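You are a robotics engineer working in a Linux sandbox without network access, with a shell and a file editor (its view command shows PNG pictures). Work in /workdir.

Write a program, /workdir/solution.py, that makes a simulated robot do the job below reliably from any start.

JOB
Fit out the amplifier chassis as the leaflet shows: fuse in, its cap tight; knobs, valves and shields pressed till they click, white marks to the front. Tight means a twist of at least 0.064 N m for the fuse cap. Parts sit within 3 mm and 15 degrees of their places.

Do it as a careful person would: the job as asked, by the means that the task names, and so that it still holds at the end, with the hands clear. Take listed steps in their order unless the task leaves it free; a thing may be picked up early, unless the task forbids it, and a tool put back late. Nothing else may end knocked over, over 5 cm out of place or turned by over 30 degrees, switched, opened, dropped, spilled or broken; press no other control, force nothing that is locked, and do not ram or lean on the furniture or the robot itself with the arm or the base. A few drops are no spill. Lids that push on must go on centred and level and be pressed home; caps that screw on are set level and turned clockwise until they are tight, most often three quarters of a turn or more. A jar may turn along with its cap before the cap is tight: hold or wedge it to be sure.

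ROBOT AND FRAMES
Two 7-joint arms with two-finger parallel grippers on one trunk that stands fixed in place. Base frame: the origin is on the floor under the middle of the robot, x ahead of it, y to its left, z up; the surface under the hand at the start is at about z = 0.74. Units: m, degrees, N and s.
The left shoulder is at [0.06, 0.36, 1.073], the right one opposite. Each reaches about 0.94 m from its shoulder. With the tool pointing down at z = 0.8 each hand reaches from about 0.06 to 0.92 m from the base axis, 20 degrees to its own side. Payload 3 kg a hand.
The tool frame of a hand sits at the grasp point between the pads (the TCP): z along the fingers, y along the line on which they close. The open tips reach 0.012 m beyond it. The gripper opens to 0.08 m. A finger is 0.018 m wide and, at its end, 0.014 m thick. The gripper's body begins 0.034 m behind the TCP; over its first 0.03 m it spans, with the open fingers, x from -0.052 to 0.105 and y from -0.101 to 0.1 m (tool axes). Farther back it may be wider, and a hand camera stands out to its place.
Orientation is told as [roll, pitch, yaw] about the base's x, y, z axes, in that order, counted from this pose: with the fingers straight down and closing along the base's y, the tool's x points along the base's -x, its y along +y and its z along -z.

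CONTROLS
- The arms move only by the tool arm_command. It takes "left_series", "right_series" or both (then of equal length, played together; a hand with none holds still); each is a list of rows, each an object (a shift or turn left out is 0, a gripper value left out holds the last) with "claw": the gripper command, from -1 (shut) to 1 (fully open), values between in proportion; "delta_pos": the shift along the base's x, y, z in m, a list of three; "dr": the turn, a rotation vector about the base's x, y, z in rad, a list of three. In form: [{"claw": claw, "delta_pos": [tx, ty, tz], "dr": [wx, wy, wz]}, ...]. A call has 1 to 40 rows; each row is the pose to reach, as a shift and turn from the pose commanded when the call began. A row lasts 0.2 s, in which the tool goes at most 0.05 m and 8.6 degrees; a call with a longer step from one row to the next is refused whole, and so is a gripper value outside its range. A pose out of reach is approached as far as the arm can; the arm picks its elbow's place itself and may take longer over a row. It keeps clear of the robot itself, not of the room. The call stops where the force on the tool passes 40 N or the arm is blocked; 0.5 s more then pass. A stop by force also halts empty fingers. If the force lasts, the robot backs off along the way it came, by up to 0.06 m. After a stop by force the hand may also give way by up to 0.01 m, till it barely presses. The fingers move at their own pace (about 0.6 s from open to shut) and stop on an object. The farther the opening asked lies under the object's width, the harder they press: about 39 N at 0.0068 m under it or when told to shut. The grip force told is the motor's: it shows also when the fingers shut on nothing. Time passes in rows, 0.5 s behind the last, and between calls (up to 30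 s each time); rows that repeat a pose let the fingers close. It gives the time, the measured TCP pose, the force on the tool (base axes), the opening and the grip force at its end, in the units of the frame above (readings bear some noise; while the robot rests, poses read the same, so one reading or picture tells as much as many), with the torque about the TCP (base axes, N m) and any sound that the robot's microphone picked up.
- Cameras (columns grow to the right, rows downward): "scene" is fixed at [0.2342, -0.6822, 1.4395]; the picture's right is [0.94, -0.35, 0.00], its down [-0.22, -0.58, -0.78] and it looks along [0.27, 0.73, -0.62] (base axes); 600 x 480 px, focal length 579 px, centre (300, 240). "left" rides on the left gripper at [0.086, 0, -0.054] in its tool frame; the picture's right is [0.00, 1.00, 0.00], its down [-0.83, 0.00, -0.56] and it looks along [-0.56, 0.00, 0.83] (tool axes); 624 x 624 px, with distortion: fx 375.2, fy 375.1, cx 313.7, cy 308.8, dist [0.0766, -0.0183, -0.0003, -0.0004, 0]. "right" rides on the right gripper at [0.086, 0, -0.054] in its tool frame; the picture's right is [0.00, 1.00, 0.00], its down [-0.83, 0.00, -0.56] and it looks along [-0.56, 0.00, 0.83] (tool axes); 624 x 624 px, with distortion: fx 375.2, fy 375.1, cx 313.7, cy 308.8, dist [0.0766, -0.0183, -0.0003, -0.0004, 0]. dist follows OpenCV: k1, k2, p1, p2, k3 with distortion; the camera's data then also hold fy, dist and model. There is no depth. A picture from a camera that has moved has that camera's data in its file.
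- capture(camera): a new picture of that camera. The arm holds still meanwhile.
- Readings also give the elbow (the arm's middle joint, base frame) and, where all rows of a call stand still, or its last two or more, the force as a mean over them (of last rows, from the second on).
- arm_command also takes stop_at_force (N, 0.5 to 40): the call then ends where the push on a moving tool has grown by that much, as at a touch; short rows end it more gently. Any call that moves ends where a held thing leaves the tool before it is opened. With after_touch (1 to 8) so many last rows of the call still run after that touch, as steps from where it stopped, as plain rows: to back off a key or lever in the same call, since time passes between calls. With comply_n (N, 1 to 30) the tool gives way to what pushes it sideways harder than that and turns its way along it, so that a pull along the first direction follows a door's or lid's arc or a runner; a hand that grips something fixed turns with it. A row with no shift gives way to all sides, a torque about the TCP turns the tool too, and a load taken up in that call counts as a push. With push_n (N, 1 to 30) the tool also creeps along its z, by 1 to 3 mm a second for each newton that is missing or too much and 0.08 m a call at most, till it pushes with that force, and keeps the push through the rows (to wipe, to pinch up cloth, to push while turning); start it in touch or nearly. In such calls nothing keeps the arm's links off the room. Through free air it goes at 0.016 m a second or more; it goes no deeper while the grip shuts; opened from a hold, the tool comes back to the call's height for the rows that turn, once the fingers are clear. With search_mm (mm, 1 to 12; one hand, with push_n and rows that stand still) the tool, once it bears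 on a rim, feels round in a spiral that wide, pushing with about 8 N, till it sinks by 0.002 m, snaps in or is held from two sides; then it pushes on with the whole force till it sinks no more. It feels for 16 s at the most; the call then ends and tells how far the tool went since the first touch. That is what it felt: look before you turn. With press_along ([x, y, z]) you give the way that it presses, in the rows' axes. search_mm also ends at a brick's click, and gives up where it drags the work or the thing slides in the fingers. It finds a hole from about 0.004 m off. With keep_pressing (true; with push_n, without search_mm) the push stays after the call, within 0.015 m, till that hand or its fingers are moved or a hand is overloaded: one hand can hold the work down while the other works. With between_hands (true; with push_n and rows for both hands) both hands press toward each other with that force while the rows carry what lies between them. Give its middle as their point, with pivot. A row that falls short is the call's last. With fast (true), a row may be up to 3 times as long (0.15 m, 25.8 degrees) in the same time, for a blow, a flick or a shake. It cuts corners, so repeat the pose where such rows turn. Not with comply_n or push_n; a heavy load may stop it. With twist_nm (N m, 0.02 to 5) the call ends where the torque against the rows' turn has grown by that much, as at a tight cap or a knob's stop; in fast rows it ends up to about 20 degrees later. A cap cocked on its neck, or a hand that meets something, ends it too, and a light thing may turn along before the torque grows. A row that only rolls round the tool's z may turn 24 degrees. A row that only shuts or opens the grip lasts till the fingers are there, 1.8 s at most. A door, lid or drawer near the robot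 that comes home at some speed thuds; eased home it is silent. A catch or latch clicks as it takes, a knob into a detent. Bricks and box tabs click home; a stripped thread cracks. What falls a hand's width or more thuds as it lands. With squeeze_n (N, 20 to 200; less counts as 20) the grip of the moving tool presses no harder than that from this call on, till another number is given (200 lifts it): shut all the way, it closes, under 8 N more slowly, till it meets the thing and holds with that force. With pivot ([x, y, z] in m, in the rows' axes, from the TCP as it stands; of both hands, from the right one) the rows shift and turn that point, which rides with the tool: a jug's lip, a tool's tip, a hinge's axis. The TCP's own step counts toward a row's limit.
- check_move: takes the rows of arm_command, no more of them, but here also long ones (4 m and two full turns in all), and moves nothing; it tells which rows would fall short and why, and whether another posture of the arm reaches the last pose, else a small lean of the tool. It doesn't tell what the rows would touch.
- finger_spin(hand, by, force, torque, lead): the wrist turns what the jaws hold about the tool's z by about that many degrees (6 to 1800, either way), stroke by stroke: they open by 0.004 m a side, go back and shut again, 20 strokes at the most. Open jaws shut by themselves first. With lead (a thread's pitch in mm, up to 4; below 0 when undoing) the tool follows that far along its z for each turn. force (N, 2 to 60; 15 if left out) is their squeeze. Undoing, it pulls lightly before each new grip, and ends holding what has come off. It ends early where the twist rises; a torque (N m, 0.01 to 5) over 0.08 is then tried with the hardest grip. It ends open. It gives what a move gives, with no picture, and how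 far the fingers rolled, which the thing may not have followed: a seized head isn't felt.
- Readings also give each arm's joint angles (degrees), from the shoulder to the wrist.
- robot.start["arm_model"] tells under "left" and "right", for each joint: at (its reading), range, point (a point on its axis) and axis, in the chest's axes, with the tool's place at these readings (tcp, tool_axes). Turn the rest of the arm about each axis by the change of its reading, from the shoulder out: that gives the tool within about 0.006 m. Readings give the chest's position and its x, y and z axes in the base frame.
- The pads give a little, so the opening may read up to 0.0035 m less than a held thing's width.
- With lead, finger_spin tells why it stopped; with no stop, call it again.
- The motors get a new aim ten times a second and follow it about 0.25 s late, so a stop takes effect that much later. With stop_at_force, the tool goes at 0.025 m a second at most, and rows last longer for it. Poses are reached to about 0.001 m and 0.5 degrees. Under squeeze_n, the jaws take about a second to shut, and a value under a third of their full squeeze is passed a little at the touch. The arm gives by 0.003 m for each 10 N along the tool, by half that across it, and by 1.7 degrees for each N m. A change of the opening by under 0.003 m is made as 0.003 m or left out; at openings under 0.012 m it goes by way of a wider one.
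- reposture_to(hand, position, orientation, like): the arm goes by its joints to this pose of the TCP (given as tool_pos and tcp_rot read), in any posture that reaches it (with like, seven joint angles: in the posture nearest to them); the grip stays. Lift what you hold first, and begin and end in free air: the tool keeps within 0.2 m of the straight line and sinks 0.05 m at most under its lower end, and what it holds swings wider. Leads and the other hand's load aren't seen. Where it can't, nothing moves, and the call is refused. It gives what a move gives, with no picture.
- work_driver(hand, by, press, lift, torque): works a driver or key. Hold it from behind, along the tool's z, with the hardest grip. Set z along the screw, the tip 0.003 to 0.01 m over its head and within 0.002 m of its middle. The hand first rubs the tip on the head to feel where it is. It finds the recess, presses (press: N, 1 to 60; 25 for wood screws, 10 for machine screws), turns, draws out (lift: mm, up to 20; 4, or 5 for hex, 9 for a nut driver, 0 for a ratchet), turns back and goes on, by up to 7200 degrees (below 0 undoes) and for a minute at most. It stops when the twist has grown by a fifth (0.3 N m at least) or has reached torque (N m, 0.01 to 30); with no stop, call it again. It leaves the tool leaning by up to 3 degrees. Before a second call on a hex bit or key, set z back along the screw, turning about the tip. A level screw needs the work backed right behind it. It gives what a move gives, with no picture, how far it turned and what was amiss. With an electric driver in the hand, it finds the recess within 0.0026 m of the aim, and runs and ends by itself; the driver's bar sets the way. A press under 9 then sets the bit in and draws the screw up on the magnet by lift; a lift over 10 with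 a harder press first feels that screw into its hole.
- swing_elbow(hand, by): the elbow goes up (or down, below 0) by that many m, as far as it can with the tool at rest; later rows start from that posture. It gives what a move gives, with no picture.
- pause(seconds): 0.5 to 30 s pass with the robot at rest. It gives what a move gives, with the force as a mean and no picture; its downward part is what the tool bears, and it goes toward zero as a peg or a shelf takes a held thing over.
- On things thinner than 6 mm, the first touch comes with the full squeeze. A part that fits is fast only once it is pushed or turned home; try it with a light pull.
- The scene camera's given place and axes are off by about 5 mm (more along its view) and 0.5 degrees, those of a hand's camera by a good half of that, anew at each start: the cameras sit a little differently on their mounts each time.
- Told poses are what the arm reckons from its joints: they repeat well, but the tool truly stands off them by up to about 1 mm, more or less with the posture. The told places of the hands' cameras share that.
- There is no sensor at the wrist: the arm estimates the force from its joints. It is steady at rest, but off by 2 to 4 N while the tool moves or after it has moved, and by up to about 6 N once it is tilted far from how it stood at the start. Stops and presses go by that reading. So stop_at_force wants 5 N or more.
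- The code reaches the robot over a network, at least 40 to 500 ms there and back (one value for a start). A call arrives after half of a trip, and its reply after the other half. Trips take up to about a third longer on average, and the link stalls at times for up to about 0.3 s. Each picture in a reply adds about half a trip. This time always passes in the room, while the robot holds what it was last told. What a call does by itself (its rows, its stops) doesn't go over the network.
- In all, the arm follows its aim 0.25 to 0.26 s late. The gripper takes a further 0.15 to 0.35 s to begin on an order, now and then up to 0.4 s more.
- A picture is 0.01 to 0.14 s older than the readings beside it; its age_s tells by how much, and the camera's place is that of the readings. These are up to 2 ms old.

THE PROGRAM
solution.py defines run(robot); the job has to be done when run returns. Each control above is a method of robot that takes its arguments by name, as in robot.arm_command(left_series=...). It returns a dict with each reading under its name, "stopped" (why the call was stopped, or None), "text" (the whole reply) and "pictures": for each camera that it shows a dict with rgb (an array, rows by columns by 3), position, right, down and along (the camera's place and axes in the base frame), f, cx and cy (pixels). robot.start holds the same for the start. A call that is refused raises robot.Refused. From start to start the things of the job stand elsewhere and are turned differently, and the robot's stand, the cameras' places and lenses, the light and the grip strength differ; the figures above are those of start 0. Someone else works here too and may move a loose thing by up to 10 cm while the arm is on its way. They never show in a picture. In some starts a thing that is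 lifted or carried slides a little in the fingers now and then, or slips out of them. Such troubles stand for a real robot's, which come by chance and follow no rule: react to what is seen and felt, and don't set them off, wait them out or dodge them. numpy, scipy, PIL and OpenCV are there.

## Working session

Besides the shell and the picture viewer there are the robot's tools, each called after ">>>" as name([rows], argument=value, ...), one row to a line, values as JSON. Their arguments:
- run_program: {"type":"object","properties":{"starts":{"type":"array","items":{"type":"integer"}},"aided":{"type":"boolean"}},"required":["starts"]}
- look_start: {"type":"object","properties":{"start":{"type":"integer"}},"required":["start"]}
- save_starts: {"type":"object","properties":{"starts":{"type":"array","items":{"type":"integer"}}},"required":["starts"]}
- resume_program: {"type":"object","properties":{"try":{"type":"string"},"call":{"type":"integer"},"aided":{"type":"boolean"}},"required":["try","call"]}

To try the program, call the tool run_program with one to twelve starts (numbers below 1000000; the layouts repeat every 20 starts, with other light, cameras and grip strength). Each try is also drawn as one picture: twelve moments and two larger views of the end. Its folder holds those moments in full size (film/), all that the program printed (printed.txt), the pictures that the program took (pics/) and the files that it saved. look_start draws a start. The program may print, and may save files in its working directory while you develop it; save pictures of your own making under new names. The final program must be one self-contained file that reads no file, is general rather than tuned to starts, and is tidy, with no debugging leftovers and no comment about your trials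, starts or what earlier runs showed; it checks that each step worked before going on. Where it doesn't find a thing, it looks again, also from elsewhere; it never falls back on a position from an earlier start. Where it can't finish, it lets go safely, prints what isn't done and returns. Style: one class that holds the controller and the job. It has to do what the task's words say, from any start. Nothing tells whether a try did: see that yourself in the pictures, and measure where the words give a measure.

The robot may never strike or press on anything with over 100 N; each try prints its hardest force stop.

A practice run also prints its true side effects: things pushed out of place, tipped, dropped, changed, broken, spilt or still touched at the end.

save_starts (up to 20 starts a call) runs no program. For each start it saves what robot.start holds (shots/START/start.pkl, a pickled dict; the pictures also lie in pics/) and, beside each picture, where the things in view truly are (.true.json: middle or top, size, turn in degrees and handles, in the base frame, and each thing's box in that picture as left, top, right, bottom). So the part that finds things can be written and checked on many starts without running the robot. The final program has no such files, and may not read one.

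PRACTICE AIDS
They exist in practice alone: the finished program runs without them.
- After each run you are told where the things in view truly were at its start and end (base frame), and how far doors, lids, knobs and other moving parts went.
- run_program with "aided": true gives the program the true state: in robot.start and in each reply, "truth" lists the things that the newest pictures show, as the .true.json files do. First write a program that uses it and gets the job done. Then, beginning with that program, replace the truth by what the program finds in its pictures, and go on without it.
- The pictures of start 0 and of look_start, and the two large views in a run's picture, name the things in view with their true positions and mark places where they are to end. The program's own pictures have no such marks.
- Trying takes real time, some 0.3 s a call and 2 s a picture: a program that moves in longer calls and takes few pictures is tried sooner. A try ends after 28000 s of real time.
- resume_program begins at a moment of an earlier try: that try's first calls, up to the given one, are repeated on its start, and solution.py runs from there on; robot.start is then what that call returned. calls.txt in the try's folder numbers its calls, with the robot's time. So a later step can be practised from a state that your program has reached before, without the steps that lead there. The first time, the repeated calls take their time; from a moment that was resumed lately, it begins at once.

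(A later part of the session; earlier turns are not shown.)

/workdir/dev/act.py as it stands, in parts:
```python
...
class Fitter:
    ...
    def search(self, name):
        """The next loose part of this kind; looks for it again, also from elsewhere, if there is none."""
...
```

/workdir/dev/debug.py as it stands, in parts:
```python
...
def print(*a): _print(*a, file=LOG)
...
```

```bash
cd /workdir; L=runs/014_start144/log.txt; grep -n "==" $L | head -20 | tr '\n' ' '; echo; awk '/^== black/{c++} c==1' $L | cut -c1-260; grep "ticks" $L | head -2
```

```text
41:== black knob (-0.055, 0.11) 81:== black knob (-0.055, 0.055) 110:== black knob (-0.055, 0.0) 196:== red knob (-0.055, -0.055) 226:== fuse (-0.006, -0.075) 228:== small valve (-0.006, 0.0) 257:== small valve (-0.006, 0.055) 286:== small valve (-0.006, 0.11) 315:== shield (-0.006, 0.0) 339:== shield (-0.006, 0.055) 363:== shield (-0.006, 0.11) 387:== rectifier (0.048, -0.052) 419:== power valve (0.048, 0.058) 446:== power valve (0.048, 0.003) 
== black knob (-0.055, 0.11)
   unreachable left [499.4 8.2 767.4 | 0.0 0.0 0.0] [584.6 30.8 821.0 | 0.0 -0.5 -1.0]
   unreachable left [499.4 8.2 767.4 | 0.0 0.0 10.0] [584.6 30.8 821.0 | 0.0 -0.6 9.0]
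   unreachable left [499.4 8.2 767.4 | 0.0 0.0 20.0] [584.6 30.8 821.0 | 0.0 -0.7 19.0]
   unreachable left [499.4 8.2 767.4 | 0.0 -10.0 0.0] [584.6 30.8 821.0 | 0.0 -10.5 -1.0]
   unreachable left [499.4 8.2 767.4 | 0.0 -10.0 10.0] [584.6 30.8 821.0 | 0.0 -10.6 9.0]
   unreachable left [499.4 8.2 767.4 | 0.0 -10.0 20.0] [584.6 30.8 821.0 | 0.0 -10.7 19.0]
  plan 11.3s black knob rel [-140.3   87.3  758.9] tilt 0.9 mark -179 | err [-0.6 -1.9  1.9] true tilt 0 mark -180 left cost 4.0 standing final True [499.4 8.2 767.7 | 0.0 -20.0 -30.0] -> [584.6 30.8 821.3 | 0.0 -20.1 -31.0]
    t=60.2 r n14 [400.0 -500.0 1100.0 | 0.0 0.0 0.0] err [-0.2 -0.1 -0.3 | 0.1 -0.3 0.0] F [-0.9, 1.3, 0.0] Tz -0.02 w 0.0799    
    t=63.7 l n14 [499.4 8.2 867.7 | 0.0 -20.0 -30.0] err [-0.4 0.2 0.2 | 0.3 0.3 -0.1] F [0.2, 0.3, 0.3] Tz -0.04 w 0.0356 0.0351   
    picture 10 drift [-0.51 -0.58 -0.54]
   observe x1 q 1.24 black knob rel [-141.2   87.9  758.9] tilt 0.9 mark 180 | err [-1.5 -1.3  1.9] true tilt 0 mark -180
    t=65.0 l n2 [498.5 8.8 802.7 | 0.0 -20.0 -30.0] err [-0.4 -0.1 0.3 | 0.2 0.3 -0.1] F [-0.7, 0.1, 1.4] Tz -0.04 w 0.0356    
    picture 11 drift [-0.54 -0.74 -0.71]
   observe x1 q 1.19 black knob rel [-142.3   88.4  758.8] tilt 0.7 mark 180 | err [-2.7 -0.8  1.8] true tilt 0 mark -180
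   observe x2 q 1.21 black knob rel [-141.3   88.   758.4] tilt 0.6 mark -180 | err [-1.7 -1.3  1.4] true tilt 0 mark -180
    t=67.4 l n5 [498.9 9.6 768.0 | 0.0 -20.0 -30.0] err [0.0 -0.4 0.2 | 0.3 0.3 0.0] F [1.2, -0.3, -0.5] Tz 0.1 w 0.0356  {'stop_at_force': 10}  
    t=68.7 l n1 [498.9 9.6 768.0 | 0.0 -20.0 -30.0] err [-0.2 -0.4 0.3 | 0.2 -0.2 0.0] F [1.3, -0.4, -1.0] Tz 0.1 w 0.0208 0.0   
    picture 12 drift [-0.74 -0.67 -0.58]
    t=70.5 l n5 [585.7 31.2 849.8 | 0.0 -19.3 -33.3] err [-0.0 0.1 0.5 | 0.0 -0.0 -0.1] F [-0.1, -0.2, 0.1] Tz -0.02 w 0.0208    
    picture 13 drift [-0.96 -0.91 -0.34]
   ticks 7 shift [-0.47 -2.86] yaw -0.00 
   track q 1.13 foot shift [-0.27 -0.    0.3 ] lean -19.3->-19.5 spin 3.2 black knob rel [-54.9 111.9 840.1] tilt 0.6 mark 177 | err [-1.7 -1.2  0.1] true tilt 1 mark 176
    t=71.7 l n1 [585.1 28.9 849.7 | 0.0 -19.5 -30.1] err [0.4 0.3 0.6 | -0.1 0.2 -0.3] F [-0.6, -0.1, -1.1] Tz 0.1 w 0.0208    
    picture 14 drift [-0.79 -1.14 -0.37]
   ticks 7 shift [ 0.1  -0.04] yaw -0.02 
   track q 1.08 foot shift [-0.27 -0.    0.19] lean -19.5->-19.8 spin -3.0 black knob rel [-54.4 109.8 839.9] tilt 0.8 mark -177 | err [-1.1 -1.3  0.9] true tilt 1 mark 179
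    t=75.0 l n15 [584.7 29.3 822.9 | 0.0 -19.8 -33.2] err [-0.1 -0.2 11.2 | 0.0 -0.3 -0.0] F [0.5, -1.0, 0.2] Tz 0.12 w 0.0208  {'stop_at_force': 6} ["stopped in row 12 (left hand): the force on the tool changed by as much as was asked; the commanded pose now 
    t=76.6 l n5 [584.6 29.1 834.1 | 0.0 -20.1 -33.2] err [0.2 0.0 -0.1 | 0.0 0.3 0.0] F [-2.1, 1.1, 9.9] Tz 0.11 w 0.0208  {'press_along': [0, 0, -1], 'push_n': 10.0}  
    t=79.1 l n3 [584.8 29.1 834.0 | 0.0 -19.8 -33.2] err [-0.7 0.7 -9.5 | 0.1 -0.9 0.0] F [-0.7, -0.5, 2.7] Tz 0.22 w 0.0208  {'press_along': [0, 0, -1], 'push_n': 10, 'search_mm': 5} ['the left tool went since the first touch: [-0.0005, 0.0005, -0.0095]', 'st
    picture 15 drift [-0.82 -0.91 -0.37]
   ticks 4 shift [-0.38  0.03] yaw -0.05 
   track q 0.83 foot shift [-0.14 -0.    0.13] lean -19.8->-20.3 spin 0.8 black knob rel [-55.2 110.2 814.1] tilt 0.5 mark 179 | err [-1.2 -1.8  0.1] true tilt 0 mark 176
    t=82.9 l n14 [584.1 29.8 810.9 | 0.1 -20.7 -33.2] err [0.1 0.3 12.3 | -0.2 -0.5 0.1] F [-8.0, 4.3, 26.5] Tz 0.28 w 0.0208  {'stop_at_force': 30} ['heard: snap'] NOT
    t=85.3 l n1 [584.2 30.1 823.2 | -0.1 -21.2 -33.1] err [0.0 0.1 0.0 | 0.0 0.0 0.1] F [-0.4, -1.2, 0.4] Tz 0.24 w 0.0287 0.0291   
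    t=86.3 l n2 [584.2 30.1 863.2 | -0.1 -21.2 -33.1] err [0.3 -0.1 -12.2 | 0.0 0.5 0.1] F [0.4, -0.5, -1.8] Tz 0.04 w 0.0287    NOT
    t=87.1 l n1 [584.2 30.1 863.2 | -0.1 -21.2 -33.1] err [-0.2 -0.5 -0.9 | 0.0 0.0 -0.4] F [-0.3, 0.4, 0.4] Tz 0.01 w 0.0287    
    picture 16 drift [-0.55 -0.52 -0.63]
   ticks 8 shift [0.47 0.35] yaw 0.03 
   seated? 0.97 0.4 3.9
   ticks 34 shift [-5.02 -2.18] yaw -0.07 [-4.31 -1.96 -1.58 -1.2   6.75  5.07]
   ticks 30 shift [0.68 2.99] yaw 0.02 [-0.33 -2.5  -2.11 -8.56  0.75 -7.71]
```

```bash
cd /workdir; L=runs/014_start144/log.txt; awk '/^== /{c++} c==3' $L | grep -v "^    t=.*\] err.* w 0.08 \|picture" | cut -c1-200 | head -40; grep -A3 "== fuse" $L | cut -c1-200; grep seated $L | tr '\n' ' '
```

```text
== black knob (-0.055, 0.0)
  plan 0.3s black knob rel [-138.8   34.2  759.3] tilt 0.7 mark 151 | err [ 0.1 -0.9  2.3] true tilt 0 mark 150 left cost 2.3 standing final True [500.1 -47.8 767.7 | 0.0 0.0 -10.0] -> [583.8 -82.3 82
    t=115.5 l n3 [500.1 -47.8 867.7 | 0.0 0.0 -10.0] err [-0.1 0.7 -0.5 | -0.1 0.1 0.1] F [0.0, -0.1, 2.1] Tz 0.16 w 0.0353 0.0351   
   observe x1 q 0.94 black knob rel [-140.5   33.3  758.9] tilt 0.8 mark 150 | err [-1.6 -1.9  1.9] true tilt 0 mark 150
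    t=116.8 l n2 [498.5 -48.7 802.7 | 0.0 0.0 -10.0] err [0.9 -0.5 0.7 | -0.1 0.1 0.0] F [-0.2, -0.8, 1.3] Tz 0.05 w 0.0353    
   observe x1 q -0.64 black knob rel [-143.2   29.9  758.9] tilt 0.8 mark 32 | err [-16.3 -51.2   0.9] true tilt 0 mark 149
    t=121.5 l n1 [498.5 -48.7 842.2 | 0.0 0.0 -10.0] err [0.1 0.5 -0.6 | -0.1 0.0 0.0] F [0.7, -1.7, -0.3] Tz -0.07 w 0.0353    
    t=123.9 l n9 [568.8 250.8 975.0 | 0.0 15.0 0.0] err [0.2 0.4 -0.0 | 0.0 0.1 0.3] F [-0.7, -0.6, -0.3] Tz -0.12 w 0.0795 0.08   
    t=125.9 l n5 [568.9 100.8 975.0 | 0.0 15.0 0.0] err [-0.1 -0.1 -0.4 | 0.1 0.1 0.3] F [-1.5, -0.1, -0.7] Tz -0.09 w 0.0795 0.08   
    t=127.7 l n5 [568.9 -49.2 975.0 | 0.0 15.0 0.0] err [0.1 -0.2 -0.4 | 0.1 0.2 0.3] F [-0.1, 0.5, -0.9] Tz 0.05 w 0.0795 0.08   
    t=131.9 l n16 [400.0 500.0 1100.0 | 0.0 0.0 0.0] err [-0.1 0.3 0.1 | 0.0 0.1 0.1] F [-0.5, 0.4, -0.5] Tz -0.04 w 0.0795    
    t=134.6 r n7 [569.0 -409.2 975.0 | 0.0 15.0 0.0] err [-0.5 0.3 -0.3 | 0.1 0.0 0.2] F [-3.4, -1.3, 0.0] Tz -0.15 w 0.0799 0.08   
    t=137.2 r n5 [569.0 -259.2 975.0 | 0.0 15.0 0.0] err [0.2 0.5 -0.2 | 0.1 0.0 0.2] F [-1.5, -2.2, 1.1] Tz 0.06 w 0.0799 0.08   
    t=139.2 r n5 [568.9 -109.2 975.0 | 0.0 15.0 0.0] err [0.1 0.6 -0.6 | 0.1 0.0 0.2] F [-0.9, -0.8, 0.2] Tz -0.09 w 0.0799 0.08   
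   observe x6 q 1.35 fuse cap rel [-142.4 -146.7  762.7] tilt 0.7 mark -0 | err [-0.7  0.1  1.7] true tilt 0 mark -56
   observe x6 q 0.91 shield rel [-10.  299.8 780. ] tilt 0.8 mark -0 | err [-0.8 -2.5  1. ] true tilt 0 mark -180
   observe x6 q 1.10 shield rel [-69.8 300.  780.1] tilt 0.5 mark -2 | err [-0.6 -2.3  1.1] true tilt 0 mark -180
   observe x6 q 1.21 shield rel [-129.1  300.5  780.1] tilt 0.5 mark -2 | err [ 0.  -1.7  1.1] true tilt 0 mark -180
   observe x6 q 0.95 red knob rel [-139.8  -22.1  758.8] tilt 1.9 mark -171 | err [-1.  -0.3  1.8] true tilt 0 mark -170
   observe x6 q 0.79 power valve rel [ -53.9 -224.7  801.4] tilt 0.9 mark -179 | err [-0.2  1.1  1.4] true tilt 0 mark -180
   observe x6 q 0.71 power valve rel [  16.2 -225.2  800.9] tilt 0.3 mark -161 | err [-0.2  0.4  0.9] true tilt 0 mark -160
   observe x6 q 0.63 rectifier rel [-123.5 -225.4  791.4] tilt 1.2 mark 150 | err [ 0.1  0.4 -0.6] true tilt 0 mark 145
   observe x6 q 0.94 small valve rel [-69.9 226.  778.7] tilt 1.0 mark 152 | err [-0.8 -1.3 -0.3] true tilt 0 mark 150
   observe x6 q 0.84 small valve rel [-10.3 225.4 779.4] tilt 0.3 mark -164 | err [-1.2 -1.9  0.4] true tilt 0 mark -165
   observe x6 q 0.97 small valve rel [-129.8  225.2  777.1] tilt 0.4 mark -180 | err [-0.8 -2.  -1.9] true tilt 0 mark -180
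   observe x6 q 1.02 fuse rel [-123.4 -302.3  767.2] tilt 0.1 mark -2 | err [0.1 0.5 2.2] true tilt 0 mark -180
   observe x6 q 0.97 black knob rel [-115.6  129.8  757.7] tilt 0.3 mark 169 | err [-0.6 -1.4  0.7] true tilt 0 mark 165
  stock 3s: 13 loose
   unreachable left [523.4 47.6 767.4 | 0.0 -30.0 20.0] [583.8 -82.3 822.1 | 0.0 -30.0 31.1]
  plan 2.7s black knob rel [-115.6  129.8  757.7] tilt 0.3 mark 169 | err [-0.6 -1.4  0.7] true tilt 0 mark 165 left cost 5.2 standing final False [523.4 47.6 767.4 | 0.0 -30.0 20.0] -> [479.6 -9.2 76
    t=146.1 r n12 [400.0 -500.0 1100.0 | 0.0 0.0 0.0] err [-0.1 0.2 -0.3 | 0.1 0.0 0.1] F [-0.8, 1.3, 0.0] Tz -0.2 w 0.0799    
    t=149.3 l n13 [523.4 47.6 867.4 | 0.0 -30.0 20.0] err [-0.4 0.1 0.0 | 0.2 0.1 0.0] F [0.6, -1.0, -1.2] Tz 0.17 w 0.0356 0.0351   
   observe x1 q 1.13 black knob rel [-115.8  129.2  757.8] tilt 0.3 mark 164 | err [-0.8 -2.   0.8] true tilt 0 mark 165
    t=150.8 l n2 [523.1 47.1 802.4 | 0.0 -30.0 20.0] err [0.9 -0.2 0.1 | 0.1 0.2 0.1] F [-0.2, -0.4, -0.4] Tz 0.19 w 0.0356    
   observe x1 q 1.00 black knob rel [-116.3  128.5  757.8] tilt 0.1 mark 164 | err [-1.4 -2.8  0.8] true tilt 0 mark 165
   observe x2 q 1.06 black knob rel [-115.6  129.1  757.5] tilt 0.1 mark 165 | err [-0.6 -2.1  0.5] true tilt 0 mark 165
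    t=153.2 l n5 [524.3 48.0 767.8 | 0.0 -30.0 20.0] err [0.8 -0.1 -0.0 | 0.1 0.1 0.0] F [-1.0, -0.4, 0.9] Tz 0.02 w 0.0356  {'stop_at_force': 10}  
    t=154.4 l n1 [524.3 48.0 767.8 | 0.0 -30.0 20.0] err [0.8 -0.1 -0.0 | 0.1 0.1 0.0] F [-1.0, -0.5, 0.7] Tz 0.01 w 0.0211 0.0   
    t=156.7 l n7 [479.6 -9.2 787.2 | 0.0 -30.0 0.0] err [0.3 0.0 0.2 | 0.0 0.1 -0.1] F [-0.5, -0.6, -0.2] Tz 0.05 w 0.0211    
   ticks 0 shift [0. 0.] yaw -0.06 
== fuse (-0.006, -0.075)
  plan 124.0s fuse rel [-124.2 -302.3  767.2] tilt 0.1 mark -2 | err [0.1 0.5 2.2] true tilt 0 mark -180 None
== small valve (-0.006, 0.0)
   unreachable right [509.2 142.9 795.4 | 0.0 0.0 0.0] [633.5 -82.2 848.0 | 0.0 0.1 -0.1]
   seated? 0.97 0.4 3.9    seated? 0.8 0.4 1.1    seated? 0.97 0.5 0.0    seated? 1.06 0.4 1.0    seated? 0.89 -0.4 3.1    seated? 0.94 -0.6 1.3    seated? 0.98 -0.4 1.0    seated? 0.49 0.4 0.0    seated? 0.4 0.1 0.0    seated? 0.49 -0.0 0.0    seated? 0.55 0.6 7.5    seated? 0.93 -0.3 0.7    seated? 1.03 0.2 1.4 
```

```bash
cd /workdir; cat > dev/lg.py <<'EOF'
import sys,re,glob
# lg.py run step [all]
f=glob.glob(f'runs/{sys.argv[1]}*/log.txt')[0] if '/' not in sys.argv[1] else sys.argv[1]
steps=re.split(r'(?m)^(?===)',open(f).read())
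for n in sys.argv[2].split(','):
    for l in steps[int(n)].split('\n'):
        if 'all' not in sys.argv:
            if l.startswith('    t=') and not re.search(r'stop_at|push_n|NOT|heard',l): continue
            if 'observe x6' in l or 'observe x10' in l or 'observe x4' in l: continue
            if l.startswith('    picture'): print('p'+l.split()[1],end=''); continue
        l=re.sub(r"the force on the tool changed.*","",l); l=l.replace("'press_along': [0, 0, -1], ","").replace('stop_at_force','stop').replace(' foot shift','').replace('true tilt','T').replace('-0.0 ','0 ').replace('.0 ',' ')
        print(re.sub(r' +',' ',l)[:210])
EOF
python dev/lg.py 014 7,13; grep -h "stop_at_force': 30" runs/014*/log.txt | sed 's/.*err/err/' | cut -c1-150; grep -c search_mm runs/014*/log.txt
```

```text
== small valve (-0.006, 0.055)
 plan 0.6s small valve rel [-70.2 226.1 778.7] tilt 1 mark 152 | err [-0.8 -1.3 -0.3] T 0 mark 150 left cost 0.4 standing final True [569.5 143.7 796.9 | 0 0 10.0] -> [633.2 -27.5 848 | 0 -1 37.8]
p53 observe x1 q 1.16 small valve rel [-70.2 225.1 778.6] tilt 0.6 mark 150 | err [-0.8 -2.2 -0.4] T 0 mark 150
p54 observe x1 q 1.11 small valve rel [-70.5 225. 778.4] tilt 0.5 mark 151 | err [-1.1 -2.4 -0.6] T 0 mark 150
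 observe x2 q 1.15 small valve rel [-70.2 225.2 778.2] tilt 0.5 mark 152 | err [-0.8 -2.2 -0.8] T 0 mark 150
 t=272.3 l n5 [570.1 144.2 797.9 | 0 0 10.0] err [1.1 -0.1 0.4 | 0.1 0.1 -0.1] F [-0.1, -0.8, 0.5] Tz -0.02 w 0.034 {'stop': 10} 
p55p56 ticks 8 shift [0.39 0.18] yaw -0.07 
 track q 1.01 [-0.18 -0. -0.34] lean 0.0->0.5 spin 0.9 small valve rel [ -5.5 54.4 852. ] tilt 0.6 mark 179 | err [-1. -1.8 -1. ] T 1 mark 178
 t=279.7 l n12 [634.9 -26.4 849.3 | 0 0.5 38.3] err [0.4 0.1 5 | 0.1 0 -0.1] F [0.2, 0.0, -0.9] Tz 0.01 w 0.0198 {'stop': 6} ["stopped in row 12 (left hand): 
 t=281.3 l n5 [635.3 -26.3 854.3 | 0.1 0.5 38.2] err [0.1 -0.1 0 | 0.1 0 0.0] F [-4.1, 2.9, 10.2] Tz 0 w 0.0198 {'push_n': 10.0} 
 t=287.3 l n3 [635.4 -26.4 854.3 | 0.2 0.5 38.2] err [-2.8 1.9 -3.7 | -2.8 -0.9 0.1] F [1.2, -0.8, 0.4] Tz -0.08 w 0.0198 {'push_n': 10, 'search_mm': 5} ['the left tool went since the first touch: [-0.0028, 0.0
p57 ticks 7 shift [-0.01 -0.18] yaw -0.04 
 track q 1.09 [-0.9 -0. -0.05] lean 0.5->1.5 spin -0.7 small valve rel [ -6.9 55.8 830.9] tilt 3.3 mark -179 | err [-0.4 -1.7 -1.1] T 4 mark -180
 t=291.1 l n14 [632.6 -24.5 837.4 | -2.6 -0.4 38.3] err [1.3 -1.1 11.3 | 0.1 0 0.0] F [-1.1, 1.8, 20.7] Tz -0.14 w 0.0198 {'stop': 30} ['heard: snap'] NOT
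 t=294.4 l n2 [633.9 -25.6 888.7 | -2.5 -0.4 38.3] err [-1.7 1.1 -11.3 | 0 0.1 0.0] F [0.7, -1.2, 0.2] Tz -0.11 w 0.0281 NOT
p58 ticks 8 shift [0.1 0.16] yaw -0.04 
 seated? 0.94 -0.6 1.3

== power valve (0.048, 0.058)
 plan 0.5s power valve rel [ -55.6 -227.4 801.4] tilt 0.9 mark -179 | err [-0.2 1.1 1.4] T 0 mark -180 right cost 0.2 standing final True [584.2 -307.3 838.9 | 0 0 0.0] -> [687.8 -21.4 890 | 0 0.8 -1.4]
p87 observe x1 q 0.91 power valve rel [ -56. -227.7 801.4] tilt 0.3 mark -179 | err [-0.7 0.8 1.4] T 0 mark -180
p88 observe x1 q 0.92 power valve rel [ -56.6 -227.9 801.3] tilt 0.4 mark 180 | err [-1.2 0.6 1.3] T 0 mark -180
 observe x2 q 0.92 power valve rel [ -56.2 -227.8 801.4] tilt 0.4 mark -180 | err [-0.9 0.7 1.4] T 0 mark -180
 t=453.8 r n5 [584.5 -307.8 838.7 | 0 0 0.0] err [0.1 0.3 0.2 | 0 0.2 -0.3] F [-0.1, -2.4, 0.6] Tz 0.01 w 0.0429 {'stop': 10} 
p89p90 ticks 5 shift [0.14 0.19] yaw -0.03 
 track q 1.10 [ 0.32 0. -0.12] lean 0.9->0.6 spin 1.5 power valve rel [ 47.6 57.9 877.8] tilt 0.7 mark 178 | err [-1.3 1.6 0.8] T 1 mark -180
 t=463.2 r n14 [688.7 -21.7 889.6 | 0 0.6 0.8] err [-0.3 0.7 2.8 | -0.4 0.1 -0.2] F [1.0, -0.5, 1.1] Tz 0 w 0.029 {'stop': 6} ["stopped in row 14 (right hand): 
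p91 ticks 4 shift [-0.22 -0.28] yaw 0.04 
 track q 1.09 [ 0.04 -0. 0.26] lean 0.6->0.5 spin -0.5 power valve rel [ 48.1 58.2 854.7] tilt 1 mark -180 | err [-1.1 0.7 0.7] T 1 mark -179
 t=467.2 r n15 [688.4 -21 878.2 | -0.4 0.7 0.6] err [0.9 -0.4 12.7 | 0.3 -0.3 0.0] F [-8.0, -5.8, 23.4] Tz -0.14 w 0.029 {'stop': 30} ['heard: snap'] NOT
 t=470.9 r n2 [689.3 -21.4 930.9 | -0.1 0.4 0.6] err [-0.7 0.5 -13.1 | 0 0.6 0.0] F [1.2, 0.1, -1.0] Tz -0.09 w 0.037 NOT
p92 ticks 5 shift [0.01 0.47] yaw 0.05 
 seated? 0.93 -0.3 0.7

err [0.1 0.3 12.3 | -0.2 -0.5 0.1] F [-8.0, 4.3, 26.5] Tz 0.28 w 0.0208  {'stop_at_force': 30} ['heard: snap'] NOT
err [-0.4 0.2 12.3 | -0.1 -0.2 0.2] F [-8.3, 5.8, 24.7] Tz 0.2 w 0.0205  {'stop_at_force': 30} ['heard: snap'] NOT
err [0.4 0.1 11.3 | -0.1 0.0 0.0] F [-7.8, 6.3, 22.9] Tz -0.04 w 0.0211  {'stop_at_force': 30} ['heard: snap'] NOT
err [0.4 0.0 12.2 | -0.2 -0.2 0.0] F [-7.5, 7.2, 21.5] Tz 0.04 w 0.0211  {'stop_at_force': 30} ['heard: snap'] NOT
err [1.2 -0.4 11.9 | 0.2 -0.3 0.0] F [-2.8, 5.1, 23.3] Tz 0.08 w 0.0198  {'stop_at_force': 30}  NOT
err [1.3 -1.1 11.3 | 0.1 0.0 0.0] F [-1.1, 1.8, 20.7] Tz -0.14 w 0.0198  {'stop_at_force': 30} ['heard: snap'] NOT
err [-0.3 0.1 11.4 | 0.2 -0.1 0.0] F [-9.7, 5.9, 29.3] Tz -0.02 w 0.0198  {'stop_at_force': 30} ['heard: snap'] NOT
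err [1.4 0.3 11.6 | -0.1 -0.5 0.0] F [-3.3, 3.7, 19.2] Tz 0.0 w 0.0284  {'stop_at_force': 30} ['heard: snap'] NOT
err [1.8 -0.6 11.1 | 0.2 -0.4 0.0] F [-2.6, 4.5, 18.2] Tz 0.04 w 0.0284  {'stop_at_force': 30} ['heard: snap'] NOT
err [1.1 0.4 10.5 | -0.1 -0.1 0.2] F [-6.6, 6.0, 19.8] Tz 0.06 w 0.0287  {'stop_at_force': 30} ['heard: snap'] NOT
err [1.1 0.6 11.9 | 0.0 -0.1 0.0] F [-5.6, -4.4, 22.0] Tz -0.15 w 0.0261  {'stop_at_force': 30}  NOT
err [0.9 -0.4 12.7 | 0.3 -0.3 0.0] F [-8.0, -5.8, 23.4] Tz -0.14 w 0.029  {'stop_at_force': 30} ['heard: snap'] NOT
err [0.1 -0.1 12.1 | 0.1 -0.1 0.0] F [-3.8, 0.2, 2.5] Tz -0.07 w 0.0287  {'stop_at_force': 30} ['heard: snap', "stopped in row 14 (right hand): the fo
6
```

```bash
cd /workdir && ls dev runs | head -80 && wc -l dev/see.py dev/act.py dev/debug.py && cat dev/build.sh
```

```text
dev:
act.py
aided1.py
ba0.pkl
ba1.pkl
ba2.pkl
base.py
build.sh
c1.py
c2.py
c3.py
c4.py
cal.pkl
cal13.pkl
cam.py
core.py
crop.py
d1.py
d2.py
data.py
debug.py
dim_cap.pkl
dim_fuse.pkl
dim_knob.pkl
dim_power.pkl
dim_rect.pkl
dim_shield.pkl
dim_small.pkl
dims.py
fit.py
h1.py
h2.py
k1.py
lg.py
model.py
mont.py
see.py
slides.py
t1.py
t2.py
t3.py
t4.py
t5.py
t6.py
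t7.py
t8.py
v1.py
v2.py
v3.py
v4.py
v5.py
vis.py

runs:
002_start0
003_start0
004_start0
005_start0
006_start0
007_start12
008_start12
009_start12
010_start12
011_start12
012_start101
012_start102
012_start103
012_start104
012_start109
012_start116
013_start120
013_start126
013_start129
013_start133
013_start136
013_start137
013_start138
013_start139
014_start144
  489 dev/see.py
  533 dev/act.py
   91 dev/debug.py
 1113 total
cd /workdir; cat dev/see.py dev/act.py > dev/core.py
if [ "$1" = final ]; then cp dev/core.py solution.py; else cat dev/core.py dev/debug.py $@ > solution.py; fi
python -m pyflakes dev/core.py 2>/dev/null; python -c "
import ast;ast.parse(open('solution.py').read())
import sys; sys.path.insert(0,'dev'); import core; print(len(core.BODY),len(core.FINGER))"
```

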